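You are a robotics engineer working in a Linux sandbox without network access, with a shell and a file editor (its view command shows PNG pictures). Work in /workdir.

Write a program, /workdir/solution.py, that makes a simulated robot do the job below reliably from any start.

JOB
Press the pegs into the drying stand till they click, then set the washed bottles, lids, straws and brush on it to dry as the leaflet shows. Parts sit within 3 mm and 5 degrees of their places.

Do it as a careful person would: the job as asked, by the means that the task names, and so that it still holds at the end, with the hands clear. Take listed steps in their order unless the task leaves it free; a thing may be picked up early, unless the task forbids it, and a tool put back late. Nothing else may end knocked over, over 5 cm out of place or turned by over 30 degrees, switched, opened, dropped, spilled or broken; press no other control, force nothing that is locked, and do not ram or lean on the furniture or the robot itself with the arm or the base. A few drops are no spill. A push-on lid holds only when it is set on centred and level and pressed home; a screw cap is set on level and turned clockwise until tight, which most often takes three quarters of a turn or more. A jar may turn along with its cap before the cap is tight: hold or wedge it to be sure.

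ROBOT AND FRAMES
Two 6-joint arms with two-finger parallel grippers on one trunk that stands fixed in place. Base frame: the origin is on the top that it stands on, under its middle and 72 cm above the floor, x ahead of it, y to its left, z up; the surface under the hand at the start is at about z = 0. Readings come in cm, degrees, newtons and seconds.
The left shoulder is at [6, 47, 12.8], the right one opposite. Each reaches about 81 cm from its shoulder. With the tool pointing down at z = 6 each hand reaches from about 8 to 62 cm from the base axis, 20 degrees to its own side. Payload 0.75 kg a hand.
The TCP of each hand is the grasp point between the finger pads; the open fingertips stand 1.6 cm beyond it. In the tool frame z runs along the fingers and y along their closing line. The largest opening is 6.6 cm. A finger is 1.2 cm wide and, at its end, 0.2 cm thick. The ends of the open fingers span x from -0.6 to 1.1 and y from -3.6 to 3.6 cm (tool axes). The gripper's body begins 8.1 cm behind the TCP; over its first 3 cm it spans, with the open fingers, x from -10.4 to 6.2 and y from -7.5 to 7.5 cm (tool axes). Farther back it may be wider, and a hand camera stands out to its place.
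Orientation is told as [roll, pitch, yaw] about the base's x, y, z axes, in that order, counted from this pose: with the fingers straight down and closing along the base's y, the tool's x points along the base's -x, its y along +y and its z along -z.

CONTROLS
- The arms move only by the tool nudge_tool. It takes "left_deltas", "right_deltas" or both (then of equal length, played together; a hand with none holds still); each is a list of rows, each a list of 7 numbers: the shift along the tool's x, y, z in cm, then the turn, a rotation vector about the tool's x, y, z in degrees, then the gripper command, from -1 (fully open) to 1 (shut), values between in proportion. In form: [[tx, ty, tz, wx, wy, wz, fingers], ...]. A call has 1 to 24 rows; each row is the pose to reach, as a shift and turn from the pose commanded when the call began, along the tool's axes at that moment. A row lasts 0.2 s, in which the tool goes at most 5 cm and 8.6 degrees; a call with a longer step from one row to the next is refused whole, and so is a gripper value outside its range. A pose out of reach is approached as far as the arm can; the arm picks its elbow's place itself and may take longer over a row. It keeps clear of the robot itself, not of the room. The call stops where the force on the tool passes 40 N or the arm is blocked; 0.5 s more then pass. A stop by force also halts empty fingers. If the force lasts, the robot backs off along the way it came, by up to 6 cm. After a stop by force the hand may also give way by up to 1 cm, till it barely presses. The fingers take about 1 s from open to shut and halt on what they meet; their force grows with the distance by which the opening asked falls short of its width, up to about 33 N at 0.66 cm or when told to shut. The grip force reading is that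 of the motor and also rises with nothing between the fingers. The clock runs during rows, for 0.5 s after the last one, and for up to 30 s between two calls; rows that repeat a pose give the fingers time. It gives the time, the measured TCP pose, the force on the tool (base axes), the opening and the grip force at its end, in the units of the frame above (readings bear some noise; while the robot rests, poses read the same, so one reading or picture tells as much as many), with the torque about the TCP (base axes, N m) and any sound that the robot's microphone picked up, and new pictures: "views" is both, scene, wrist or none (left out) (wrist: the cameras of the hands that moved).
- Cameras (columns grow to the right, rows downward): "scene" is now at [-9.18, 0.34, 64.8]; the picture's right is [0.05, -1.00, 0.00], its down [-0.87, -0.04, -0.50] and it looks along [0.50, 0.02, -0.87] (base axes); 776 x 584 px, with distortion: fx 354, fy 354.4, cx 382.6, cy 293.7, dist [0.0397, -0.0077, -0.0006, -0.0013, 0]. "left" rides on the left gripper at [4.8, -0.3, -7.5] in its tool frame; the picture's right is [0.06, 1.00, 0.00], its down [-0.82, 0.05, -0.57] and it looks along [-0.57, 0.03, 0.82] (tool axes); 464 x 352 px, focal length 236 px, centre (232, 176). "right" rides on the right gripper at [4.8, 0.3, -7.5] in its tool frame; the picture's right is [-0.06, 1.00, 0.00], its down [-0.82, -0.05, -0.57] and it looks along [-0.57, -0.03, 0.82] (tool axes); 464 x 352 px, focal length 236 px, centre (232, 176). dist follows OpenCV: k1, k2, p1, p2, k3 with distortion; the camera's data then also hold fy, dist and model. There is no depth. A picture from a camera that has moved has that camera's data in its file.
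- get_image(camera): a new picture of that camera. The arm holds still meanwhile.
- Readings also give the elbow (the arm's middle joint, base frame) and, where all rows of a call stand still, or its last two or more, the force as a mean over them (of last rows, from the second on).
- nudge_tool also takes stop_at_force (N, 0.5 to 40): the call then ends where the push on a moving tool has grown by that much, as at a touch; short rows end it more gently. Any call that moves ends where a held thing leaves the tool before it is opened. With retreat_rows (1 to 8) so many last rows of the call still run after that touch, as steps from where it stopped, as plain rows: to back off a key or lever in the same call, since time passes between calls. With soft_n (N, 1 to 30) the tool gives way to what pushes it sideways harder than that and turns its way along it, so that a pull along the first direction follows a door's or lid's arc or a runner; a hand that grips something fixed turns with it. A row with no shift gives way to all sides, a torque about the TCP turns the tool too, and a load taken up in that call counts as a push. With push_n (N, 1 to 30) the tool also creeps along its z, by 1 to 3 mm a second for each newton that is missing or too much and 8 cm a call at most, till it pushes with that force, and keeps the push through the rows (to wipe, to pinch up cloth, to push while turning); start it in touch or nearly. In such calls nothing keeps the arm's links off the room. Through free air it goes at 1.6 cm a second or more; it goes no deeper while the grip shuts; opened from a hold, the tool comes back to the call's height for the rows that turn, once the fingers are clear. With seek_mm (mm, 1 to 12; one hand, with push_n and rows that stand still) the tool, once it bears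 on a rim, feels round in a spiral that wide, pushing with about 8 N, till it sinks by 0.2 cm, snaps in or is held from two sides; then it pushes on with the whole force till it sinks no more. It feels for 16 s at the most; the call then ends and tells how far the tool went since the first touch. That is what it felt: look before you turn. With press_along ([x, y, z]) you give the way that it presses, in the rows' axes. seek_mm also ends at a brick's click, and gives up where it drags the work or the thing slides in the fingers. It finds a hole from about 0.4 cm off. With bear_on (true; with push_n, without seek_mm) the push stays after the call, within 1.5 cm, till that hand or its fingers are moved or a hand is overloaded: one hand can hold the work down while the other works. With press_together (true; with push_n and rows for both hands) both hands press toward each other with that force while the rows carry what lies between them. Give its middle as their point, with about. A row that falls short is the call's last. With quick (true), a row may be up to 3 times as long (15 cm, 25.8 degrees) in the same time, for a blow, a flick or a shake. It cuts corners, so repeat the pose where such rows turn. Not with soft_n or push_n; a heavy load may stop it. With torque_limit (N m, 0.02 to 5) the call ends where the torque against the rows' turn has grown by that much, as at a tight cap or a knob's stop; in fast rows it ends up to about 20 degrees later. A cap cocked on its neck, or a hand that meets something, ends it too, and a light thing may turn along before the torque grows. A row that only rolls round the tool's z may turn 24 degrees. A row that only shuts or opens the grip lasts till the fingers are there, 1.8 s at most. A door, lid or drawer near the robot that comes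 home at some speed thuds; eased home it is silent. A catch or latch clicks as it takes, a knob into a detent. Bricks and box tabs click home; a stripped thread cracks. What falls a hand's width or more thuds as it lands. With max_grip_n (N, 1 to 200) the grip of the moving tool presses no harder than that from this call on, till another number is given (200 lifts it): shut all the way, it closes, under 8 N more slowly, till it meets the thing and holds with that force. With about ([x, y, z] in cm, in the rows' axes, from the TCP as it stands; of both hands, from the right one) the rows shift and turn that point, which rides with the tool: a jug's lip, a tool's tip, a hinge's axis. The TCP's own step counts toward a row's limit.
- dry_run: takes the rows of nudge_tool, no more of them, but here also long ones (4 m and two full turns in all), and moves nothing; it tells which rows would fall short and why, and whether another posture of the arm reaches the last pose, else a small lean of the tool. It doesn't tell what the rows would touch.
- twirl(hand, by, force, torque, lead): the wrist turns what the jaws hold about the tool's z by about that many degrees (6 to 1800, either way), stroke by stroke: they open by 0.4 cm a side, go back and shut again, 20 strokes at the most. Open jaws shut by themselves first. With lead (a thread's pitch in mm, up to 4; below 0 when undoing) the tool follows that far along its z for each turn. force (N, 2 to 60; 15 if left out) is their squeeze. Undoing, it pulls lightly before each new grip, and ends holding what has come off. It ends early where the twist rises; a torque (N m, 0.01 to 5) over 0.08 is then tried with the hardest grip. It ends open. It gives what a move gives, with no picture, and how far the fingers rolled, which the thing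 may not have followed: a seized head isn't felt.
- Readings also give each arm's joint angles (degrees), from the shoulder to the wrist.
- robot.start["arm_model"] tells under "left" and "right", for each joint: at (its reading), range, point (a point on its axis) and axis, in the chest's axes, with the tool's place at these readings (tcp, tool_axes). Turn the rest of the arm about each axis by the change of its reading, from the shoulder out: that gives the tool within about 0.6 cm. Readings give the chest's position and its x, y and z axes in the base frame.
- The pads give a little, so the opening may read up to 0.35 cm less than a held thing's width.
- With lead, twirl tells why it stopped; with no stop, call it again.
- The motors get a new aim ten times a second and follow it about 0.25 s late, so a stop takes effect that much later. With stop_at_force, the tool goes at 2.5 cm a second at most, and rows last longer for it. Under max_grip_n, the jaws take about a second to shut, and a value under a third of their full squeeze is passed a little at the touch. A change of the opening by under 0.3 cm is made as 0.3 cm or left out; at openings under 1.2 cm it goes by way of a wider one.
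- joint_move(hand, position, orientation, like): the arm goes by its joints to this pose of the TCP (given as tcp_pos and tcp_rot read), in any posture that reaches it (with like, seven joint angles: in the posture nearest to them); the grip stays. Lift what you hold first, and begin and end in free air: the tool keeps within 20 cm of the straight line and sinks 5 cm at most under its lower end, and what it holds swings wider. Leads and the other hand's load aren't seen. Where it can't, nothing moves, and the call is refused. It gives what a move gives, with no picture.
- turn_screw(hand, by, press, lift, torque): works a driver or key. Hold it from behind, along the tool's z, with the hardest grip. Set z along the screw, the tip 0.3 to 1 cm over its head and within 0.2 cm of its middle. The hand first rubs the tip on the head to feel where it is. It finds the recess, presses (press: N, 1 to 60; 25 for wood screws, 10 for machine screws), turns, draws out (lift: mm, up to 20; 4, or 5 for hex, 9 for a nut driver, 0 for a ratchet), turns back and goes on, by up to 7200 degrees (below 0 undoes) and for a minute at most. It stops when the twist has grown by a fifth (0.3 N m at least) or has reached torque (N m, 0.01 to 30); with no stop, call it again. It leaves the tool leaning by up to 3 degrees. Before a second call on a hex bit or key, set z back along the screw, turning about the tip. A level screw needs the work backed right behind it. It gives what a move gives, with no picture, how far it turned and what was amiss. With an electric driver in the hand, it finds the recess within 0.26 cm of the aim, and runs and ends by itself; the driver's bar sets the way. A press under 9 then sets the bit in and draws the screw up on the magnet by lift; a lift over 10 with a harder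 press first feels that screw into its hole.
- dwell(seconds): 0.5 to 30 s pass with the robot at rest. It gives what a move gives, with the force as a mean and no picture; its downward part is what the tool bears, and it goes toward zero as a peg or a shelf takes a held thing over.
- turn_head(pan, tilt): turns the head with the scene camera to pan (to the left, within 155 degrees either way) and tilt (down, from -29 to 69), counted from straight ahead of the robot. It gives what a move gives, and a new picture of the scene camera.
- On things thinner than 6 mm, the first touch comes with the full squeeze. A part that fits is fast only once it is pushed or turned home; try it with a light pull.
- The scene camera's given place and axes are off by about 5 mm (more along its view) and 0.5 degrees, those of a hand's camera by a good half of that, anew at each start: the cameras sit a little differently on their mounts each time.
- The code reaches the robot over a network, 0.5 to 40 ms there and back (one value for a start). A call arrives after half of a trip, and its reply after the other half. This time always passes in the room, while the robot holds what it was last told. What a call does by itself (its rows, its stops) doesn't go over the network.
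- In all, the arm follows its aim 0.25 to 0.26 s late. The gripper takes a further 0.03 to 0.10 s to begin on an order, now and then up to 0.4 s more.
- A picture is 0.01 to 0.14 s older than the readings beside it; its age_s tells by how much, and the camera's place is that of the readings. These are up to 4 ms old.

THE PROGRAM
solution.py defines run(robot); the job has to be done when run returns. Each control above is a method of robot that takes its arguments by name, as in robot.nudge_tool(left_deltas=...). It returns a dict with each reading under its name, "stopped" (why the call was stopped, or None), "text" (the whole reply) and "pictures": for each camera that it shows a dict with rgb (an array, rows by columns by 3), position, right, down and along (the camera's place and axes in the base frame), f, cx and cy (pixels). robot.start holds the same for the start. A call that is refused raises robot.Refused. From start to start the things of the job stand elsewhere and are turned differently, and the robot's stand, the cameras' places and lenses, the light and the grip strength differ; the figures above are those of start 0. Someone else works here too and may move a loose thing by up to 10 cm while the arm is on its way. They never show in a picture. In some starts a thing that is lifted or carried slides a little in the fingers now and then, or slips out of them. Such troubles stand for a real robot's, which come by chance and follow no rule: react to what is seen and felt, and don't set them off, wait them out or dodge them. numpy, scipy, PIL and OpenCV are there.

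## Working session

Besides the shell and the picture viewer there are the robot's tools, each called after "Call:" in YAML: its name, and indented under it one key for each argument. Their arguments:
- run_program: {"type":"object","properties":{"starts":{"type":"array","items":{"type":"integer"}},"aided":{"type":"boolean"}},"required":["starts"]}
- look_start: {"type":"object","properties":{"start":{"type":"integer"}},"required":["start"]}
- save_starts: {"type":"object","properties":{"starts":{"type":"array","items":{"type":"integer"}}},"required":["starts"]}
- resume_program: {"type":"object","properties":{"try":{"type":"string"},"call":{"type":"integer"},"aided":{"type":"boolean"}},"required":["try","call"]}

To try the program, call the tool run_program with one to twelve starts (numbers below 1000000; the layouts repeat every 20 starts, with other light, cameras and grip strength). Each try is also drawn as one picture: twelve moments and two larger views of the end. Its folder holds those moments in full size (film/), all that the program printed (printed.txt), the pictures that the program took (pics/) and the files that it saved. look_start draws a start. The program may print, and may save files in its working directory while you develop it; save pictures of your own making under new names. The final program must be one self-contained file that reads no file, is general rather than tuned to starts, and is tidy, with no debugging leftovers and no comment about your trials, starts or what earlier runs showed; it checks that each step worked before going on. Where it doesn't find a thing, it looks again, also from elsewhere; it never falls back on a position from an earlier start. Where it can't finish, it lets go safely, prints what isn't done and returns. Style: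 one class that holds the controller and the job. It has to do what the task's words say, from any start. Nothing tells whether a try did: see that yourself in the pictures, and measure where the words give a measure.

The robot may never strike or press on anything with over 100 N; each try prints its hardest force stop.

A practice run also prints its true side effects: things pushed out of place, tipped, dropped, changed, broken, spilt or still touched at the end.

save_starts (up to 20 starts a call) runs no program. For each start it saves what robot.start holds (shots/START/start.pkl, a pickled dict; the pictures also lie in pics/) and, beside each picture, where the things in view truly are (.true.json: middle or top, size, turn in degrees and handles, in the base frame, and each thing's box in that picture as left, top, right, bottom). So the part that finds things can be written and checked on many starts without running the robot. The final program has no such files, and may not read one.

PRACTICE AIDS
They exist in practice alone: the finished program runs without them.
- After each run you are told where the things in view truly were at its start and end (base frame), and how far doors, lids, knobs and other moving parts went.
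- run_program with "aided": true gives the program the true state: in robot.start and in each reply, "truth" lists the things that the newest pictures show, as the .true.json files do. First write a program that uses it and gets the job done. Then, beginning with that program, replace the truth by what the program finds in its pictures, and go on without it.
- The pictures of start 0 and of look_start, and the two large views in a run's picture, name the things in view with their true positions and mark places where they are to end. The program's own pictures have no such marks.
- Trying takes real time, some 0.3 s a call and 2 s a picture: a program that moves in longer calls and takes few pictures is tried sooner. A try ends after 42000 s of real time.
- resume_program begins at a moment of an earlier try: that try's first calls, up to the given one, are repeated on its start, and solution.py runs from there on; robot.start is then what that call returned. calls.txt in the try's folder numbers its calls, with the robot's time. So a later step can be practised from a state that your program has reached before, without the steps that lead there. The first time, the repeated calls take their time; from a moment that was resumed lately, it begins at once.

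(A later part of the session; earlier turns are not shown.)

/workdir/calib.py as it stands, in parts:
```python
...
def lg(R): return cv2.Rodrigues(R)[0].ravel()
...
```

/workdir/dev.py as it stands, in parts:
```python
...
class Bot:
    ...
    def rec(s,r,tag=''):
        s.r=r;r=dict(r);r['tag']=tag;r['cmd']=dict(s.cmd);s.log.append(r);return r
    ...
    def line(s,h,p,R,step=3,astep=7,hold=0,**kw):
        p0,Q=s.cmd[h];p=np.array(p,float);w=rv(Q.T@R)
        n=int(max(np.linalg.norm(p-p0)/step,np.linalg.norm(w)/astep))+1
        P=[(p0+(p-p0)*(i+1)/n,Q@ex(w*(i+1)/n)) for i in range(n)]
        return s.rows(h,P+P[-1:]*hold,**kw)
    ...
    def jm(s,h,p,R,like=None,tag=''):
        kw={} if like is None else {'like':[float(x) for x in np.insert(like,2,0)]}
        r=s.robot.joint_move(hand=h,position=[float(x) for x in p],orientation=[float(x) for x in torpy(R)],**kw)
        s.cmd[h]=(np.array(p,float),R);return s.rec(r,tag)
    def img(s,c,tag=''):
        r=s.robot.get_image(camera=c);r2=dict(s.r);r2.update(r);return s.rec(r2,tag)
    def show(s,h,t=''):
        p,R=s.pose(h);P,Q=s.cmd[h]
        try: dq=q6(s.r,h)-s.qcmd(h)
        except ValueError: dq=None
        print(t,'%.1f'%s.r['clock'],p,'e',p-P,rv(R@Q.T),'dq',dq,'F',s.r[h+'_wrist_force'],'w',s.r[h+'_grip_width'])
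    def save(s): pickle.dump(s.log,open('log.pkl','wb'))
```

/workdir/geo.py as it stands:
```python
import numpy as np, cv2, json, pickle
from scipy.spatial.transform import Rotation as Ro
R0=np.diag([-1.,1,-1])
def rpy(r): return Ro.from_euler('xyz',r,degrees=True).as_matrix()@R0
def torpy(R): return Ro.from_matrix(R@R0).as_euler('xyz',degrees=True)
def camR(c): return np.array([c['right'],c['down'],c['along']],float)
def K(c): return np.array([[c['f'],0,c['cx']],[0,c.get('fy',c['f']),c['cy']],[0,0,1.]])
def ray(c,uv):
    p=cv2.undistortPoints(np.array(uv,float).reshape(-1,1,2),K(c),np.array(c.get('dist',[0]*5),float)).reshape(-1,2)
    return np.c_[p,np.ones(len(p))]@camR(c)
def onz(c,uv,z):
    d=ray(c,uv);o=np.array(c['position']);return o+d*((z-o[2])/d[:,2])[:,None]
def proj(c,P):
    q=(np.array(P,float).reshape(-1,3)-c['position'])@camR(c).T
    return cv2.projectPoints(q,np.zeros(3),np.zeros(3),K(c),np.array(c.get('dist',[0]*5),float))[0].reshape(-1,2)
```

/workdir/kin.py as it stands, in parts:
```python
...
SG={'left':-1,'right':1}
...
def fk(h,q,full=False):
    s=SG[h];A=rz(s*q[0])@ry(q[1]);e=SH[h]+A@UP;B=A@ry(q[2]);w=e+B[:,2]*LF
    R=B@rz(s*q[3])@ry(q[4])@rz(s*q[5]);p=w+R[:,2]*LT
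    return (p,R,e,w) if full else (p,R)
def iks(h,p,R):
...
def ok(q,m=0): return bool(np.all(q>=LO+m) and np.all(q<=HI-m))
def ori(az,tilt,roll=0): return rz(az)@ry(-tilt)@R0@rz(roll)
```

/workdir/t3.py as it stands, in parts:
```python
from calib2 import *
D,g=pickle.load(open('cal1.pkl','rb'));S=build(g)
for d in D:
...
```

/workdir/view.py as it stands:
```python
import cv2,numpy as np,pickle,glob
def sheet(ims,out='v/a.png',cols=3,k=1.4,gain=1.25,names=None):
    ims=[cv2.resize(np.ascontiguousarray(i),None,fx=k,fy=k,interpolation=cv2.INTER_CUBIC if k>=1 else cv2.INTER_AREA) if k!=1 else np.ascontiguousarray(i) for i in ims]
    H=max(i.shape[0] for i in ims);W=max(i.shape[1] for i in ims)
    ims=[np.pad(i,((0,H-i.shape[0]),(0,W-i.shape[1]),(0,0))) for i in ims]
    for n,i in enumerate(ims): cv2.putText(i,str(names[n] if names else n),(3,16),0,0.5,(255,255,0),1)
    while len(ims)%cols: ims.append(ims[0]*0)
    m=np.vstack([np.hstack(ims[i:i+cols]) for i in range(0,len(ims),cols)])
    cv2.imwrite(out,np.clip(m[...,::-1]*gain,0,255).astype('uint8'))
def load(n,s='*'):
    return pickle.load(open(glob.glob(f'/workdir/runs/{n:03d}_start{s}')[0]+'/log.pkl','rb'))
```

View /workdir/v/a.png

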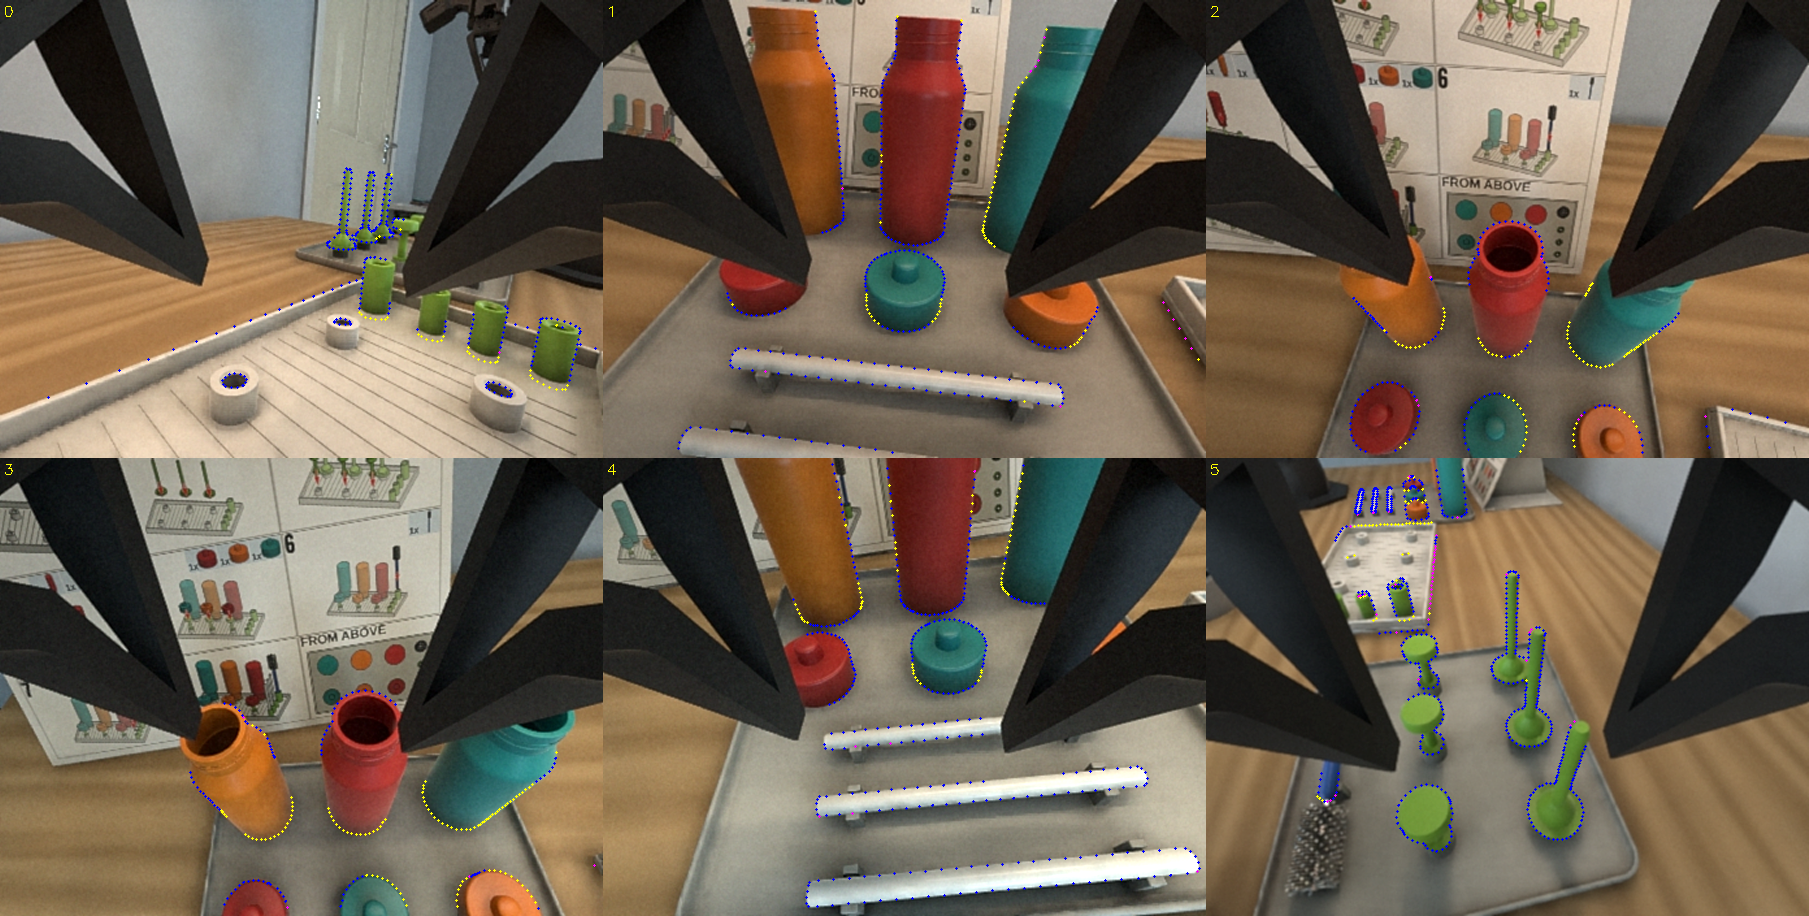

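```bash
cd /workdir; cat > t4.py <<'E'
from calib import *
from scipy.optimize import least_squares
D,g=pickle.load(open('cal1.pkl','rb'))
def axes(h,q):
    s=SG[h];A0=rz(s*q[0]);A=A0@ry(q[1]);e=SH[h]+A@UP;B=A@ry(q[2]);w=e+B[:,2]*LF;C=B@rz(s*q[3]);E=C@ry(q[4]);p=w+E[:,2]*LT
    return np.array([[0,0,s],A[:,1],A[:,1],s*B[:,2],C[:,1],s*E[:,2]]),np.array([SH[h],SH[h],e,w,w,w]),p,E@rz(s*q[5]),e,w
def grav(h,q):
    ax,pt,p,R,e,w=axes(h,q);ms=[(.8,(SH[h]+e)/2,1),(.6,(e+w)/2,2),(.8,w+R[:,2]*8-R[:,0]*1,5)]
    return np.array([sum(m*9.8*np.cross((c-pt[j])/100,[0,0,-1])@ax[j] for m,c,k in ms if j<=k) for j in range(6)])
rows=[]
for d in D:
    for h in SG:
        for c in d.cams:
            if c.name!=h or c.q<.65: continue
            q=q6(c.r,h);ax,pt,p,R,e,w=axes(h,q)
            dR=c.R@c.read[0].T;rot=lg(dR);tcp=c.t+dR@(p-c.read[1])-p
            J=np.vstack([np.cross(ax,p-pt).T,ax.T])
            Jm=np.zeros((6,6));Jm[:3,:3]=R;Jm[3:,3:]=R;Jm[:3,3:]=np.cross(R.T,p-c.read[1]).T
            qc=min(iks(h,*c.r['cmd'][h]),key=lambda x:abs(x-q).sum())
            rows.append(NS(key=(d.s,h),q=q,y=np.r_[tcp,rot],J=J,Jm=Jm,tau=grav(h,q),dq=q-qc,R=R,p=p))
keys=sorted({r.key for r in rows});print({k:sum(r.key==k for r in rows) for k in keys})
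for r in rows[:17]: print(r.q,r.y[:3],np.degrees(r.y[3:]),r.tau)
Wt=np.r_[[1/.15]*3,[1/np.radians(.4)]*3]
def fit(name,shared,per):
    A=[];Y=[];ns=len(shared(rows[0])[1]);npp=len(per(rows[0])[1])
    for r in rows:
        a=np.zeros((6,ns+npp*len(keys)));m,sg=shared(r);a[:,:ns]=m*sg;m,sg2=per(r);k=ns+npp*keys.index(r.key);a[:,k:k+npp]=m*sg2
        A.append(a*Wt[:,None]);Y.append(r.y*Wt)
    A=np.vstack(A);Y=np.hstack(Y);x=np.linalg.solve(A.T@A+np.eye(A.shape[1]),A.T@Y);res=(Y-A@x).reshape(-1,6)/Wt
    print(name,'rms',res[:,:3].std(0),np.degrees(res[:,3:].std(0)));print(' shared',np.degrees(x[:ns]*sg))
    for i,k in enumerate(keys): print(' ',k,(x[ns:].reshape(len(keys),-1)[i]*sg2)*np.r_[[1]*3,[57.3]*(npp-3)])
    return res
d=np.radians
mount=np.r_[[.3]*3,[d(.4)]*3]
fit('off',lambda r:(np.zeros((6,0)),np.zeros(0)),lambda r:(np.c_[r.Jm,r.J],np.r_[mount,[d(2)]*6]))
fit('off+grav',lambda r:(r.J*r.tau,np.full(6,d(3))),lambda r:(np.c_[r.Jm,r.J],np.r_[mount,[d(2)]*6]))
res=fit('off+grav+sign',lambda r:(np.c_[r.J*r.tau,r.J*np.tanh(r.tau/.05),r.J*np.tanh(r.dq/.1)],np.full(18,d(2))),lambda r:(np.c_[r.Jm,r.J],np.r_[mount,[d(2)]*6]))
pickle.dump(rows,open('rows.pkl','wb'))
E
python3 t4.py
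```

```text
{(0, 'left'): 17, (0, 'right'): 22, (5, 'left'): 17, (5, 'right'): 7, (9, 'left'): 12, (9, 'right'): 7, (14, 'left'): 17, (14, 'right'): 7}
[ 67.3   4.1 125.5 -42.3   8.   47.4] [-0.31  0.16  0.09] [-1.39  0.95  0.84] [ 0.    4.41  2.98  0.05  0.34 -0.  ]
[ 59.    0.  121.   20.1  32.6 -35.7] [0.04 0.04 0.21] [-1.42  0.09  1.62] [ 0.    4.18  3.12 -0.12  0.31  0.  ]
[68.2 18.7 86.2 -1.4 65.8  8.6] [-0.28 -0.15  0.12] [-1.51  0.68  0.85] [0.   5.99 3.3  0.02 0.18 0.  ]
[ 73.8  12.6  97.  -20.6  66.6  81.4] [-0.61 -0.13 -0.11] [-1.36  0.77  0.5 ] [ 0.    5.3   3.12  0.26  0.04 -0.  ]
[65.3 15.2 86.9  0.  78.1 94.8] [-0.46 -0.27  0.07] [-1.56  0.71  0.76] [ 0.    5.55  3.15  0.08 -0.01 -0.  ]
[ 65.2  15.3  86.9   0.   78.1 -84.6] [-0.16 -0.4   0.04] [-1.49  0.92  0.75] [ 0.    5.57  3.17 -0.08  0.    0.  ]
[ 72.7  11.5 113.8 -23.1   5.8  24.7] [-0.1   0.11  0.16] [-1.43  0.88  0.97] [ 0.    5.25  3.17  0.02  0.48 -0.  ]
[61.7 10.5 97.6  0.  72.2 -8.3] [-0.23 -0.2   0.05] [-1.65  0.54  0.94] [ 0.    5.15  3.15 -0.01  0.07  0.  ]
[  67.2   -2.6  124.   -13.7   19.8 -131.5] [-0.21 -0.14  0.28] [-1.46  0.89  0.85] [ 0.    3.92  3.11  0.    0.34 -0.02]
[ 71.9  12.8 131.3   3.  -43.7  -2. ] [ 0.27  0.52 -0.06] [-1.58 -0.03  1.74] [ 0.    4.72  2.53  0.01  0.63 -0.  ]
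[ 37.7 -20.  139.8  -0.1  60.3  37.5] [-0.29 -0.24  0.  ] [-1.53 -0.35  1.17] [ 0.    2.04  2.87  0.04  0.06 -0.  ]
[ 42.5 -24.2 143.8 -18.2  47.1  53.5] [-0.49 -0.19 -0.07] [-1.7  -0.14  0.81] [ 0.    1.81  3.02  0.17  0.17 -0.  ]
[ 48.1 -10.5 133.4  -0.2  57.2 -41.9] [-0.17 -0.22  0.03] [-1.67 -0.03  1.32] [ 0.    2.84  2.77 -0.04  0.06 -0.  ]
[  -3.6  -28.3  152.    33.7   63.  -111.4] [0.34 0.17 0.1 ] [-0.78 -0.96  1.85] [ 0.    1.08  2.66 -0.31 -0.14 -0.  ]
[ 43.8 -26.2 143.9 -36.4  41.7  67.1] [-0.59 -0.09 -0.19] [-1.7  -0.01  0.39] [0.   1.77 3.17 0.26 0.16 0.  ]
[ 37.  -13.9 112.8  -5.8  73.4  38.1] [-0.35 -0.22 -0.04] [-1.6  -0.32  0.57] [0.   3.09 3.34 0.11 0.14 0.  ]
[ 58.1  15.3  91.5  -8.8  78.4 120.3] [-0.45 -0.33 -0.07] [-1.43  0.61  0.75] [ 0.    5.41  3.    0.16 -0.1  -0.  ]
off rms [0.12 0.11 0.07] [0.17 0.21 0.11]
 shared []
  (0, 'left') [ 0.17  0.08 -0.14 -0.16 -0.21 -0.03 -0.08 -0.3   0.58  1.33 -1.29  0.33]
  (0, 'right') [-0.37 -0.09  0.21 -0.05 -0.24  0.13  1.38 -0.07 -0.32 -2.74 -0.69  2.98]
  (5, 'left') [ 0.29  0.19 -0.66  0.12 -0.15  0.01 -0.93  0.62 -0.29 -0.    1.64 -0.95]
  (5, 'right') [-0.18 -0.23 -0.09  0.4  -0.09 -0.07  0.24  0.96 -1.05 -1.59  1.99 -2.43]
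  (9, 'left') [ 0.26 -0.16  0.08 -0.2  -0.37  0.1   2.24  1.22 -0.79 -6.51 -0.36 -2.03]
  (9, 'right') [-0.14 -0.14  0.19 -0.07  0.17 -0.01 -0.51 -0.04  0.15  1.16 -0.11 -0.69]
  (14, 'left') [ 0.23  0.08 -0.44 -0.1  -0.14 -0.11 -0.67 -0.08  0.34  1.52 -0.14  2.35]
  (14, 'right') [ 0.07 -0.05  0.09  0.18  0.01  0.15 -0.23  0.27 -0.28  0.43  0.63  3.42]
off+grav rms [0.12 0.11 0.07] [0.17 0.21 0.11]
 shared [ 0.   -0.02 -0.01 -0.16  0.28  0.06]
  (0, 'left') [ 0.17  0.08 -0.13 -0.17 -0.21 -0.03 -0.07 -0.22  0.6   1.33 -1.32  0.33]
  (0, 'right') [-0.37 -0.09  0.22 -0.04 -0.23  0.13  1.38  0.01 -0.31 -2.73 -0.72  2.98]
  (5, 'left') [ 0.29  0.2  -0.65  0.12 -0.16  0.01 -0.93  0.7  -0.27  0.    1.61 -0.94]
  (5, 'right') [-0.18 -0.23 -0.09  0.4  -0.08 -0.06  0.25  1.03 -1.02 -1.6   1.96 -2.42]
  (9, 'left') [ 0.26 -0.16  0.08 -0.19 -0.39  0.1   2.25  1.32 -0.78 -6.51 -0.38 -2.01]
  (9, 'right') [-0.13 -0.14  0.19 -0.07  0.17 -0.01 -0.5   0.03  0.17  1.15 -0.14 -0.68]
  (14, 'left') [ 0.23  0.08 -0.44 -0.11 -0.14 -0.11 -0.66 -0.01  0.36  1.53 -0.18  2.35]
  (14, 'right') [ 0.07 -0.05  0.09  0.18  0.02  0.15 -0.23  0.35 -0.26  0.42  0.6   3.43]
off+grav+sign rms [0.12 0.11 0.07] [0.17 0.21 0.11]
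 shared [ 0.   -0.04  0.01 -0.41  0.42  0.    0.    0.41 -0.19  0.06 -0.04  0.   -0.02  0.03  0.02 -0.02 -0.01 -0.02]
  (0, 'left') [ 0.17  0.08 -0.13 -0.17 -0.22 -0.03 -0.09 -0.57  0.76  1.33 -1.31  0.32]
  (0, 'right') [-0.37 -0.09  0.22 -0.05 -0.24  0.13  1.37 -0.34 -0.15 -2.73 -0.7   2.97]
  (5, 'left') [ 0.29  0.19 -0.65  0.11 -0.16  0.01 -0.93  0.35 -0.12 -0.    1.63 -0.96]
  (5, 'right') [-0.18 -0.22 -0.1   0.4  -0.09 -0.07  0.25  0.68 -0.84 -1.6   1.96 -2.43]
  (9, 'left') [ 0.25 -0.16  0.08 -0.19 -0.39  0.1   2.27  0.97 -0.61 -6.52 -0.37 -2.  ]
  (9, 'right') [-0.13 -0.14  0.19 -0.07  0.17 -0.01 -0.5  -0.33  0.33  1.14 -0.12 -0.68]
  (14, 'left') [ 0.23  0.08 -0.43 -0.11 -0.14 -0.11 -0.66 -0.36  0.52  1.53 -0.15  2.35]
  (14, 'right') [ 0.06 -0.05  0.08  0.2   0.01  0.15 -0.23  0.01 -0.08  0.43  0.6   3.42]
```

```bash
cd /workdir; sed -i '/^fit(.off/d;/^res=fit/d;/^for r in rows\[:17\]/d' t4.py; cat >> t4.py <<'E'
import io,contextlib
def quiet(*a):
    f=io.StringIO()
    with contextlib.redirect_stdout(f): r=fit(*a)
    print(f.getvalue().split('\n')[0]);return r,f.getvalue()
no=lambda r:(np.zeros((6,0)),np.zeros(0))
def Jb(r):
    J=np.eye(6);J[:3,3:]=np.cross(np.eye(3),r.p-SH[r.key[1]]).T;return J
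ex_={'base':lambda r:(Jb(r),np.r_[[.3]*3,[d(.5)]*3]),'gain':lambda r:(r.J*np.radians(r.q-[55,10,100,0,50,0]),np.full(6,.02)),
 'sin':lambda r:(np.c_[r.J*np.sin(d(r.q)),r.J*np.cos(d(r.q))],np.full(12,d(1))),'grav':lambda r:(r.J*(r.tau-[0,4,3,0,0,0]),d(np.array([0,.3,.3,3,3,3]))),
 'sign':lambda r:(r.J*np.tanh(r.tau/.05),np.full(6,d(1))),'dq':lambda r:(r.J*np.tanh((r.dq-[0,1,.4,0,0,0])/.1),np.full(6,d(1))),'tool':lambda r:(np.r_[np.cross(r.J[3:,3:].T,r.R[:,2]).T*0+np.eye(3),np.zeros((3,3))],np.full(3,.3))}
res,_=quiet('off',no,lambda r:(np.c_[r.Jm,r.J],np.r_[mount,[d(3)]*6]))
for k,f in ex_.items():
    res2,t=quiet(k,no,lambda r:(np.c_[r.Jm,r.J,f(r)[0]],np.r_[mount,[d(3)]*6,f(r)[1]]))
    if k in('base','sign'): print(t)
for r,e in list(zip(rows,res))[:39]: print(r.key,r.q,e[:3],np.degrees(e[3:]))
E
python3 t4.py
```

```text
{(0, 'left'): 17, (0, 'right'): 22, (5, 'left'): 17, (5, 'right'): 7, (9, 'left'): 12, (9, 'right'): 7, (14, 'left'): 17, (14, 'right'): 7}
off rms [0.12 0.11 0.07] [0.17 0.21 0.11]
base rms [0.04 0.04 0.04] [0.09 0.12 0.07]
base rms [0.04 0.04 0.04] [0.09 0.12 0.07]
 shared []
  (0, 'left') [  0.13   0.09  -0.2   -0.06  -0.15  -0.02  -0.39  -0.07   0.09   1.34  -1.12   0.06 -18.35   2.97 -10.5    0.02  -0.06   0.01]
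  (0, 'right') [ -0.41  -0.15  -0.01  -0.14  -0.27   0.07   0.92  -0.47  -0.22  -3.    -0.66   2.71 -14.77  19.62 -12.63  -0.13   0.38   0.03]
  (5, 'left') [ 0.35  0.14 -0.63 -0.1  -0.19 -0.02 -0.09  0.17  0.31  0.12  1.71 -0.3  42.58  3.99  0.63 -0.07 -0.09  0.  ]
  (5, 'right') [-0.08 -0.22 -0.12  0.29 -0.05 -0.01  0.29  0.57 -0.53 -1.42  1.96 -2.47 21.28  3.33  0.48 -0.21 -0.22  0.01]
  (9, 'left') [  0.21  -0.07  -0.11   0.09  -0.32   0.05   1.84   0.32   0.23  -6.22  -0.54  -2.4    4.68 -34.77  -9.14   0.42  -0.48  -0.05]
  (9, 'right') [-0.14 -0.13  0.15 -0.02  0.15  0.01 -0.4  -0.05  0.05  1.08 -0.01 -0.6   0.13 -1.7  -5.8   0.11  0.06 -0.01]
  (14, 'left') [ 0.22  0.06 -0.44 -0.14 -0.1  -0.06 -0.52  0.13  0.19  1.58 -0.04  2.5   3.88  6.82 -4.07 -0.15 -0.15  0.01]
  (14, 'right') [ 0.1  -0.05  0.05  0.18  0.01  0.07 -0.13  0.11 -0.18  0.39  0.7   3.61  6.98  0.61 -4.66  0.03  0.01 -0.  ]

gain rms [0.09 0.08 0.06] [0.18 0.2  0.15]
sin rms [0.08 0.08 0.06] [0.17 0.2  0.14]
grav rms [0.12 0.11 0.06] [0.17 0.2  0.12]
sign rms [0.12 0.11 0.07] [0.16 0.21 0.11]
sign rms [0.12 0.11 0.07] [0.16 0.21 0.11]
 shared []
  (0, 'left') [ 0.17  0.08 -0.14 -0.16 -0.21 -0.02 -0.08 -0.27  0.53  1.33 -1.3   0.34  0.   -0.03  0.06 -0.    0.03  0.06]
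  (0, 'right') [-0.38 -0.09  0.22 -0.04 -0.25  0.07  1.39 -0.07 -0.29 -2.74 -0.73  3.05  0.   -0.01 -0.03  0.01  0.08 -0.03]
  (5, 'left') [ 0.29  0.19 -0.66  0.12 -0.14 -0.01 -0.94  0.56 -0.27  0.    1.64 -0.97  0.    0.06 -0.03 -0.03  0.   -0.09]
  (5, 'right') [-0.18 -0.23 -0.07  0.4  -0.11 -0.01  0.26  0.87 -0.97 -1.59  1.96 -2.47  0.    0.1  -0.11 -0.01  0.15 -0.01]
  (9, 'left') [ 0.29 -0.16  0.09 -0.21 -0.27  0.06  2.24  1.09 -0.73 -6.49 -0.34 -2.04  0.    0.12 -0.08 -0.15 -0.06  0.01]
  (9, 'right') [-0.14 -0.14  0.2  -0.07  0.13  0.01 -0.52 -0.04  0.13  1.16 -0.09 -0.73  0.   -0.    0.01  0.07 -0.01 -0.01]
  (14, 'left') [ 0.22  0.08 -0.44 -0.1  -0.14 -0.06 -0.67 -0.07  0.31  1.52 -0.14  2.4   0.   -0.01  0.03  0.02  0.    0.1 ]
  (14, 'right') [ 0.06 -0.06  0.1   0.18 -0.    0.07 -0.22  0.25 -0.26  0.41  0.63  3.52  0.    0.03 -0.03  0.02  0.03  0.01]

dq rms [0.12 0.1  0.08] [0.16 0.2  0.12]
tool rms [0.05 0.05 0.04] [0.14 0.16 0.08]
(0, 'left') [ 67.3   4.1 125.5 -42.3   8.   47.4] [ 0.   -0.05  0.04] [ 0.08 -0.26  0.21]
(0, 'left') [ 59.    0.  121.   20.1  32.6 -35.7] [-0.05 -0.05  0.03] [ 0.06 -0.21  0.08]
(0, 'left') [68.2 18.7 86.2 -1.4 65.8  8.6] [-0.01 -0.06  0.  ] [0.03 0.04 0.09]
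(0, 'left') [ 73.8  12.6  97.  -20.6  66.6  81.4] [-0.06 -0.02 -0.  ] [-0.12 -0.12  0.02]
(0, 'left') [65.3 15.2 86.9  0.  78.1 94.8] [-0.    0.04 -0.01] [-0.35  0.05  0.05]
(0, 'left') [ 65.2  15.3  86.9   0.   78.1 -84.6] [-0.06 -0.06 -0.04] [0.22 0.07 0.03]
(0, 'left') [ 72.7  11.5 113.8 -23.1   5.8  24.7] [ 0.03 -0.12  0.01] [ 0.09 -0.25  0.18]
(0, 'left') [61.7 10.5 97.6  0.  72.2 -8.3] [-0.01 -0.06 -0.02] [-0.03  0.13  0.09]
(0, 'left') [  67.2   -2.6  124.   -13.7   19.8 -131.5] [-0.04 -0.02 -0.02] [ 0.06 -0.34  0.21]
(0, 'left') [ 71.9  12.8 131.3   3.  -43.7  -2. ] [-0.08 -0.02 -0.26] [-0.09 -0.63  0.32]
(0, 'left') [ 37.7 -20.  139.8  -0.1  60.3  37.5] [-0.01  0.02 -0.  ] [-0.17 -0.05  0.08]
(0, 'left') [ 42.5 -24.2 143.8 -18.2  47.1  53.5] [-0.08  0.03  0.02] [-0.1  -0.15  0.03]
(0, 'left') [ 48.1 -10.5 133.4  -0.2  57.2 -41.9] [-0.08 -0.05 -0.01] [ 0.04 -0.03  0.16]
(0, 'left') [  -3.6  -28.3  152.    33.7   63.  -111.4] [-0.02  0.16  0.09] [ 0.09 -0.17  0.04]
(0, 'left') [ 43.8 -26.2 143.9 -36.4  41.7  67.1] [-0.09  0.1   0.04] [-0.   -0.32 -0.01]
(0, 'left') [ 37.  -13.9 112.8  -5.8  73.4  38.1] [-0.06  0.1  -0.02] [-0.03 -0.12  0.03]
(0, 'left') [ 58.1  15.3  91.5  -8.8  78.4 120.3] [-0.01  0.09 -0.03] [-0.12  0.03  0.09]
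(0, 'right') [ 43.1  -1.  116.6   0.1  64.6  43.1] [-0.05  0.02  0.02] [-0.03  0.09 -0.02]
(0, 'right') [24.4 -1.8 94.6  0.2 87.9 24.5] [-0.08 -0.1  -0.03] [-0.19 -0.03 -0.13]
(0, 'right') [ 24.3  -0.4 103.7   0.2  77.   24.4] [-0.15 -0.09 -0.08] [-0.21 -0.13 -0.08]
(0, 'right') [ 56.2 -29.2 143.7 -31.4  52.1  72.9] [-0.22  0.12 -0.02] [-0.24 -0.02 -0.07]
(0, 'right') [ 48.5   1.   96.2  -0.1  83.1 108. ] [-0.04 -0.08  0.  ] [ 0.04 -0.04 -0.01]
(0, 'right') [  3.7 -16.6 117.4   9.6  77.4 -78. ] [-0.21  0.07 -0.07] [-0.41  0.17 -0.09]
(0, 'right') [ 39.3 -15.9 128.6   6.4  75.3  37.4] [-0.06  0.08 -0.03] [ 0.02 -0.08 -0.04]
(0, 'right') [ 69.3   8.5 119.7 -41.4  10.2  47.9] [0.01 0.01 0.04] [-0.08 -0.11  0.06]
(0, 'right') [ 59.2  -1.6 132.9  59.3   9.  -66.7] [-0.02  0.04 -0.05] [ 0.08 -0.04  0.18]
(0, 'right') [ 60.7   8.8 109.8  23.6  37.6 -45. ] [0.11 0.07 0.01] [ 0.1  -0.08  0.09]
(0, 'right') [65.3 18.3 86.9 -0.9 65.4  5.5] [0.27 0.08 0.05] [0.16 0.27 0.07]
(0, 'right') [ 66.8  -2.5 124.  -11.4  19.5 173.9] [-0.09 -0.04 -0.12] [-0.03 -0.12 -0.09]
(0, 'right') [ 78.2  12.5 100.3 -32.3  64.9  91.8] [0.01 0.07 0.07] [-0.01 -0.13 -0.02]
(0, 'right') [ 65.3  15.3  86.9  -0.2  78.3 -84.4] [ 0.12  0.18 -0.01] [ 0.22  0.2  -0.04]
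(0, 'right') [65.2 15.5 86.8  0.1 78.1 95.2] [0.14 0.02 0.07] [ 0.16 -0.05 -0.02]
(0, 'right') [ 68.2  15.3 112.4  23.7   3.4 -24.6] [ 0.08 -0.03  0.  ] [ 0.06 -0.06  0.12]
(0, 'right') [ 64.2   4.9 105.1   0.1  70.3  -5.8] [0.14 0.16 0.06] [ 0.08  0.27 -0.03]
(0, 'right') [ 48.3  -8.9 126.    0.5  43.3  -1.8] [-0.01  0.07 -0.02] [-0.24  0.18  0.02]
(0, 'right') [34.2  4.4 97.9  0.1 78.1 -5.9] [-0.04 -0.01 -0.01] [-0.15 -0.03 -0.16]
(0, 'right') [ 43.5 -15.9 131.4 -12.2  54.2  49.8] [-0.18  0.04  0.02] [-0.13 -0.03  0.  ]
(0, 'right') [ 39.6 -19.9 137.7  -0.2  62.2  39.7] [-0.16  0.12 -0.06] [-0.11 -0.18 -0.05]
(0, 'right') [ 48.1 -12.7 131.4  -0.1  61.5 -11.7] [-0.08  0.21 -0.01] [ 0.    0.07 -0.01]
```

```bash
cd /workdir
cat > solution.py <<'E'
import sys; sys.path.insert(0,'/workdir')
from dev import *
def run(robot):
    b=Bot(robot)
    try:
        b.jm('left',[25,50,28],ori(0,0));b.jm('right',[25,-45,28],ori(0,0))
        for h,P,az,tilt in (('right',[30,0,17],70,35),('right',[22,-8,13],60,20),('right',[25,-33,20],20,20),('right',[45,-20,20],40,0),('right',[24,-8,13],20,50),('left',[22,-8,14],-70,50),('left',[24,32,20],-30,10),('left',[26,8,15],-30,30)):
            R=ori(az,tilt);P=np.array(P,float);q=[q for q in iks(h,P,R) if ok(q)][0]
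            if h=='left' and P[1]<0: b.jm('right',[25,-45,28],ori(0,0))
            b.jm(h,P+[0,0,6],R,like=q);b.line(h,P,R)
            for sg in (np.array([1,1,1,1,1,1]),np.array([1,1,-1,-1,-1,1])):
                for a in (1,.8,.6,.3,0,-.4,-1,-.8,-.6,-.3,0,.4):
                    b.rows(h,[fk(h,q+a*sg*np.array([1,2,1.5,1.5,1.5,1.5]))]*3,tag='h')
                    b.log[-1]['qc']=q+a*sg*np.array([1,2,1.5,1.5,1.5,1.5]);b.log[-1]['h']=h
            b.line(h,P+[0,0,6],R)
    finally: b.save()
E
```

```text
(no output)
```

Call:
run_program:
  starts: [21,26]

```text
start 21: the program ran to its end; ended at 252 s after 219 calls; force stops 0; side effects: none; picture: runs/006_start21/film.png
truly, at the start (base frame, cm): drying stand base middle [25.9, -0.2, 2.4], turned -89.0 degrees; teal open bottle middle [39.6, 23.3, 7.4], turned 0.0 degrees; teal bottle lid middle [31.8, 31.5, 2.1], turned 0.0 degrees; thick straw middle [19.9, 31.5, 1.8], turned 0.0 degrees; orange open bottle middle [39.6, 39.7, 7.4], turned 0.0 degrees; orange bottle lid middle [31.8, 23.3, 2.1], turned 0.0 degrees; thick straw middle [23.1, 31.5, 1.8], turned 0.0 degrees; red open bottle middle [39.6, 31.5, 7.4], turned 0.0 degrees; red bottle lid middle [31.8, 39.7, 2.1], turned 0.0 degrees; thick straw middle [26.3, 31.5, 1.8], turned 0.0 degrees; small brush middle [21.7, -34.7, 2.5], turned 95.0 degrees; tall peg middle [37.2, -25.7, 6.6], turned 6.0 degrees; mushroom peg middle [28.7, -26.6, 3.7], turned 6.0 degrees; tall peg middle [38.0, -33.2, 6.6], turned 6.0 degrees; mushroom peg middle [29.5, -34.1, 3.7], turned 6.0 degrees; tall peg middle [38.8, -40.6, 6.6], turned 6.0 degrees
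truly, at the end (base frame, cm): drying stand base middle [25.9, -0.2, 2.4], turned -89.0 degrees; teal open bottle middle [39.6, 23.3, 7.4], turned 0.0 degrees; teal bottle lid middle [31.8, 31.5, 2.1], turned 0.0 degrees; thick straw middle [19.9, 31.5, 1.8], turned 0.0 degrees; orange open bottle middle [39.6, 39.7, 7.4], turned 0.0 degrees; orange bottle lid middle [31.8, 23.3, 2.1], turned 0.0 degrees; thick straw middle [23.1, 31.5, 1.8], turned 0.0 degrees; red open bottle middle [39.6, 31.5, 7.4], turned 0.0 degrees; red bottle lid middle [31.8, 39.7, 2.1], turned 0.0 degrees; thick straw middle [26.3, 31.5, 1.8], turned 0.0 degrees; small brush middle [21.7, -34.7, 2.5], turned 95.0 degrees; tall peg middle [37.2, -25.7, 6.6], turned 6.0 degrees; mushroom peg middle [28.7, -26.6, 3.7], turned 6.0 degrees; tall peg middle [38.0, -33.2, 6.6], turned 6.0 degrees; mushroom peg middle [29.5, -34.1, 3.7], turned 6.0 degrees; tall peg middle [38.8, -40.6, 6.6], turned 6.0 degrees

start 26: the program ran to its end; ended at 255 s after 219 calls; force stops 0; side effects: none; picture: runs/006_start26/film.png
truly, at the start (base frame, cm): drying stand base middle [24.4, -0.3, 2.4], turned -81.0 degrees; teal open bottle middle [39.6, 23.3, 7.4], turned 0.0 degrees; teal bottle lid middle [31.8, 31.5, 2.1], turned 0.0 degrees; thick straw middle [19.9, 31.5, 1.8], turned 0.0 degrees; orange open bottle middle [39.6, 39.7, 7.4], turned 0.0 degrees; orange bottle lid middle [31.8, 23.3, 2.1], turned 0.0 degrees; thick straw middle [23.1, 31.5, 1.8], turned 0.0 degrees; red open bottle middle [39.6, 31.5, 7.4], turned 0.0 degrees; red bottle lid middle [31.8, 39.7, 2.1], turned 0.0 degrees; thick straw middle [26.3, 31.5, 1.8], turned 0.0 degrees; small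 brush middle [22.2, -30.8, 2.5], turned 88.0 degrees; tall peg middle [38.6, -23.7, 6.6], turned -1.0 degrees; mushroom peg middle [30.1, -23.6, 3.7], turned -1.0 degrees; tall peg middle [38.5, -31.2, 6.6], turned -1.0 degrees; mushroom peg middle [30.0, -31.1, 3.7], turned -1.0 degrees; tall peg middle [38.4, -38.7, 6.6], turned -1.0 degrees
truly, at the end (base frame, cm): drying stand base middle [24.4, -0.3, 2.4], turned -81.0 degrees; teal open bottle middle [39.6, 23.3, 7.4], turned 0.0 degrees; teal bottle lid middle [31.8, 31.5, 2.1], turned 0.0 degrees; thick straw middle [19.9, 31.5, 1.8], turned 0.0 degrees; orange open bottle middle [39.6, 39.7, 7.4], turned 0.0 degrees; orange bottle lid middle [31.8, 23.3, 2.1], turned 0.0 degrees; thick straw middle [23.1, 31.5, 1.8], turned 0.0 degrees; red open bottle middle [39.6, 31.5, 7.4], turned 0.0 degrees; red bottle lid middle [31.8, 39.7, 2.1], turned 0.0 degrees; thick straw middle [26.3, 31.5, 1.8], turned 0.0 degrees; small brush middle [22.2, -30.8, 2.5], turned 88.0 degrees; tall peg middle [38.6, -23.7, 6.6], turned -1.0 degrees; mushroom peg middle [30.1, -23.6, 3.7], turned -1.0 degrees; tall peg middle [38.5, -31.2, 6.6], turned -1.0 degrees; mushroom peg middle [30.0, -31.1, 3.7], turned -1.0 degrees; tall peg middle [38.4, -38.7, 6.6], turned -1.0 degrees
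```

```bash
cd /workdir; cat > t5.py <<'E'
from view import *; from kin import *
np.set_printoptions(precision=2,suppress=True,linewidth=170)
def jac(h,q):
    s=SG[h];A=rz(s*q[0])@ry(q[1]);e=SH[h]+A@UP;B=A@ry(q[2]);w=e+B[:,2]*LF;C=B@rz(s*q[3]);E=C@ry(q[4]);p=w+E[:,2]*LT
    ax=np.array([[0,0,s],A[:,1],A[:,1],s*B[:,2],C[:,1],s*E[:,2]]);pt=np.array([SH[h],SH[h],e,w,w,w])
    return np.vstack([np.cross(ax,p-pt).T/100,ax.T]),(e-SH[h]),(w-SH[h]),(p-SH[h]),E[:,2]
for s in (21,26):
    log=[r for r in load(6,s) if r['tag']=='h'];print('start',s)
    for k in range(0,len(log),24):
        L=log[k:k+24];h=L[0]['h'];E=[];T=[]
        for r in L:
            q=q6(r,h);J,e,w,p,u=jac(h,q);E.append(q-r['qc']);T.append(J.T@np.r_[r[h+'_wrist_force'],r[h+'_ft_torque']])
        E=np.array(E);T=np.array(T)
        up=E[[0,11,12,23]];
        fits=np.array([np.polyfit(np.radians(E[:,j]),T[:,j],1) for j in range(6)])
        print(h[0],L[4]['qc'].round(0),'re %.0f rw %.0f rp %.0f'%tuple(np.hypot(*v[:2]) for v in(e,w,p)),'lo',np.percentile(E,12,0),'hi',np.percentile(E,88,0),'K',fits[:,0].round(0),'t0',fits[:,1])
    if s==21: print(np.array([q6(r,'right')-r['qc'] for r in log[:24]]))
E
python3 t5.py
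```

```text
start 21
r [ 61.  13.  92.   8.  41. -13.] re 13 rw 42 rp 53 lo [-0.2   0.3  -0.11 -0.41 -0.1  -0.53] hi [0.22 2.23 0.69 0.35 0.63 0.37] K [ 36.  41. 200.  -5. 131.   1.] t0 [ 0.04 -0.52 -0.87 -0.01 -0.41 -0.01]
r [ 69.   3. 108.  -4.  49.  11.] re 8 rw 36 rp 42 lo [-0.17 -0.02 -0.1  -0.19 -0.18 -0.43] hi [0.13 1.88 0.93 0.22 0.52 0.29] K [ 16.  25. 149.  10.  71.   1.] t0 [ 0.1  -0.12 -1.09  0.04 -0.32  0.  ]
r [ 43. -36. 129.  -8.  68.  25.] re 12 rw 18 rp 24 lo [-0.24 -0.3  -0.07 -0.08 -0.12 -0.46] hi [0.16 0.98 0.82 0.32 0.39 0.27] K [ 20.  11. 161.  14. 151.   2.] t0 [ 0.1   0.03 -1.08  0.04 -0.34  0.  ]
r [35. 24. 62.  0. 94. -5.] re 18 rw 48 rp 48 lo [-0.3   0.21  0.3  -0.3  -0.54 -0.4 ] hi [0.2  2.16 1.11 0.2  0.25 0.23] K [ 14.  12. 156.  15. 151.   4.] t0 [-0.04  0.1  -1.96  0.    0.3  -0.  ]
r [ 84.   5. 117. -63.  51. 103.] re 9 rw 34 rp 43 lo [-0.13  0.1  -0.03 -0.05 -0.42 -0.34] hi [0.14 1.73 0.78 0.65 0.28 0.16] K [130.  52. 160.  44. 106.   1.] t0 [ 0.1  -0.52 -0.78 -0.14  0.04  0.01]
l [ 75.  18.  97. -15.  16.  18.] re 15 rw 42 rp 57 lo [-0.16  0.28 -0.25 -0.64 -0.1  -0.57] hi [0.24 2.35 0.88 0.51 0.45 0.65] K [ 45.  61. 150.   0.  94.   1.] t0 [-0.09 -0.93 -0.6   0.02 -0.25  0.01]
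l [ 41. -30. 124.  -2.  76.  12.] re 10 rw 20 rp 24 lo [-0.2  -0.17  0.13 -0.17 -0.45 -0.42] hi [0.5  1.13 0.82 0.24 0.44 0.5 ] K [ 26.  17. 201.   5. 114.   1.] t0 [-0.05  0.02 -1.64  0.   -0.14 -0.  ]
l [ 72.   3. 107. -26.  50.  55.] re 8 rw 36 rp 44 lo [-0.24 -0.08  0.1  -0.2  -0.3  -0.45] hi [0.26 1.85 0.84 0.42 0.52 0.28] K [121.  45. 144.  28. 122.  -1.] t0 [-0.02 -0.31 -0.87 -0.01  0.07  0.  ]
[[ 0.1  -0.1   0.09 -0.51  0.21  0.37]
 [ 0.3   0.3   0.39 -0.21  0.41  0.57]
 [ 0.4   0.7   0.59 -0.31  0.61  0.87]
 [ 0.1   1.3   0.44 -0.16  0.76  0.12]
 [ 0.1   1.9   0.29 -0.11  0.81  0.27]
 [ 0.1   2.3   0.69 -0.21  0.41  0.37]
 [ 0.3   2.2   0.79 -0.31  0.41  0.27]
 [ 0.1   1.8   0.49 -0.21  0.21 -0.13]
 [-0.    1.3   0.19 -0.41  0.01  0.37]
 [-0.    0.7   0.34 -0.36  0.06  0.02]
 [-0.2   0.3  -0.11 -0.21  0.11 -0.33]
 [-0.1   0.3   0.09 -0.41 -0.09  0.17]
 [-0.4   0.5   0.39  0.49  0.61 -0.63]
 [-0.1   0.9   0.09  0.09  0.21 -0.23]
 [ 0.1   1.3  -0.21 -0.21 -0.09  0.07]
 [ 0.1   1.9  -0.16  0.14 -0.14 -0.08]
 [ 0.1   2.3   0.09 -0.11 -0.39  0.07]
 [ 0.2   2.5  -0.11 -0.41  0.01  0.37]
 [ 0.2   2.2   0.29 -0.21 -0.39  0.17]
 [-0.    1.8   0.59  0.09 -0.09 -0.13]
 [-0.2   1.3   0.69  0.39  0.21 -0.33]
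 [-0.2   0.8   0.84  0.34  0.26 -0.58]
 [-0.2   0.4   0.69  0.39  0.31 -0.53]
 [-0.2   0.5   0.49  0.19  0.71 -0.53]]
start 26
r [ 61.  13.  92.   8.  41. -13.] re 13 rw 42 rp 53 lo [-0.1   0.3   0.07 -0.47 -0.2  -0.35] hi [0.2  2.4  0.8  0.21 0.51 0.27] K [ 55.  45. 126.  -7. 125.  -1.] t0 [-0.01 -0.79 -0.91 -0.02 -0.43 -0.01]
r [ 69.   3. 108.  -4.  49.  11.] re 8 rw 36 rp 42 lo [-0.27  0.16 -0.06 -0.2  -0.2  -0.34] hi [0.23 2.08 0.67 0.24 0.53 0.31] K [ 58.  42. 168.  -4. 110.  -0.] t0 [-0.11 -0.48 -0.69 -0.03 -0.39  0.  ]
r [ 43. -36. 129.  -8.  68.  25.] re 12 rw 17 rp 24 lo [-0.36 -0.35  0.1  -0.08 -0.32 -0.66] hi [0.06 1.15 0.76 0.38 0.4  0.07] K [ 28.  19. 242.   8. 125.   1.] t0 [ 0.06 -0.   -1.8  -0.02 -0.18  0.01]
r [35. 24. 62.  0. 94. -5.] re 18 rw 48 rp 48 lo [-0.22  0.46  0.02 -0.16 -0.32 -0.35] hi [0.2  2.46 0.61 0.1  0.42 0.23] K [ 47.  14. 154.   3. 138.   2.] t0 [ 0.08 -0.38 -1.5   0.02 -0.68 -0.  ]
r [ 84.   5. 117. -63.  51. 103.] re 9 rw 34 rp 43 lo [-0.11  0.08 -0.03  0.02 -0.22 -0.37] hi [0.22 2.   0.53 0.57 0.28 0.18] K [136.  48. 213.  51.  89.  -1.] t0 [-0.08 -0.55 -0.86 -0.21 -0.15 -0.  ]
l [ 75.  18.  97. -15.  16.  18.] re 15 rw 42 rp 57 lo [-0.18  0.3  -0.01 -0.74 -0.13 -0.96] hi [0.24 2.2  1.05 0.87 0.64 0.61] K [ 47.  51. 170.   0.  96.   0.] t0 [-0.02 -0.7  -1.15  0.   -0.23 -0.  ]
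l [ 41. -30. 124.  -2.  76.  12.] re 9 rw 20 rp 24 lo [-0.3   0.01 -0.27 -0.22 -0.17 -0.41] hi [0.1  1.15 0.76 0.17 0.46 0.14] K [ 39.  15. 190.  18. 141.   0.] t0 [ 0.   -0.02 -0.97 -0.03 -0.46 -0.  ]
l [ 72.   3. 107. -26.  50.  55.] re 8 rw 36 rp 44 lo [-0.17  0.22 -0.14 -0.1  -0.24 -0.4 ] hi [0.18 1.92 0.77 0.5  0.44 0.07] K [ 94.  43. 248.  35. 162.  -0.] t0 [ 0.07 -0.44 -1.18 -0.03 -0.22  0.01]
```

```bash
cd /workdir
cat > solution.py <<'E'
import sys; sys.path.insert(0,'/workdir')
from dev import *
def run(robot):
    b=Bot(robot)
    try:
        b.jm('left',[28,16,27],ori(-60,20));b.jm('right',[42,-12,20],ori(40,0))
        for h in SG:
            for g in (-1,-.5,0,.5,.75,-1):
                b.g[h]=g;b.line(h,*b.cmd[h],hold=5,views='wrist',tag='finger')
        b.jm('left',[32,14,22],ori(-70,55))
        for az in (20,110,-70):
            b.jm('right',[38,-10,17],ori(az,0));b.img('left','grip');b.img('scene','grip')
        b.jm('left',[25,45,28],ori(0,0))
        h='right';b.g[h]=1
        b.jm(h,[12,-12,10],ori(70,30));b.line(h,[12,-12,4],ori(70,30),hold=3);b.show(h)
        for z in (3,2,1.5,1,.5,0,-.5,-1,-2,-3,-4,-2,0,2,4):
            b.line(h,[12,-12,z],ori(70,30),hold=1);b.show(h,f'z {z}')
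        b.line(h,[12,-12,2.5],ori(70,30),hold=1)
        R=b.cmd[h][1]
        for f in (10,25):
            r=b.rec(robot.nudge_tool(right_deltas=[[0,0,0,0,0,0,1]]*15,push_n=f,press_along=list(R.T@[0,0,-1.])));b.show(h,f'push {f}');print([l for l in r['text'].split('\n') if not l.startswith(('left_','right_','chest','head'))],r['stopped'])
        for i in range(3):
            b.rec(robot.nudge_tool(right_deltas=[list(R.T@[0,0,1.*(i>0)])+[0,0,0,1]]*2));b.show(h,'after')
        b.rec(robot.nudge_tool(right_deltas=[list(R.T@[0,0,4.])+[0,0,0,1]]*2));b.show(h,'after')
        b.jm(h,[12,-12,7],ori(70,30));b.show(h,'jm');b.jm(h,[12,-12,7],ori(70,30));b.show(h,'jm')
        r=b.line(h,[12,-12,-3],ori(70,30),step=1,stop_at_force=8);b.show(h,'stop');print([l for l in r['text'].split('\n') if not l.startswith(('left_','right_','chest','head'))])
        b.rec(robot.nudge_tool(right_deltas=[list(R.T@[0,0,4.])+[0,0,0,1]]*2));b.show(h,'after')
    finally: b.save()
E
```

```text
(no output)
```

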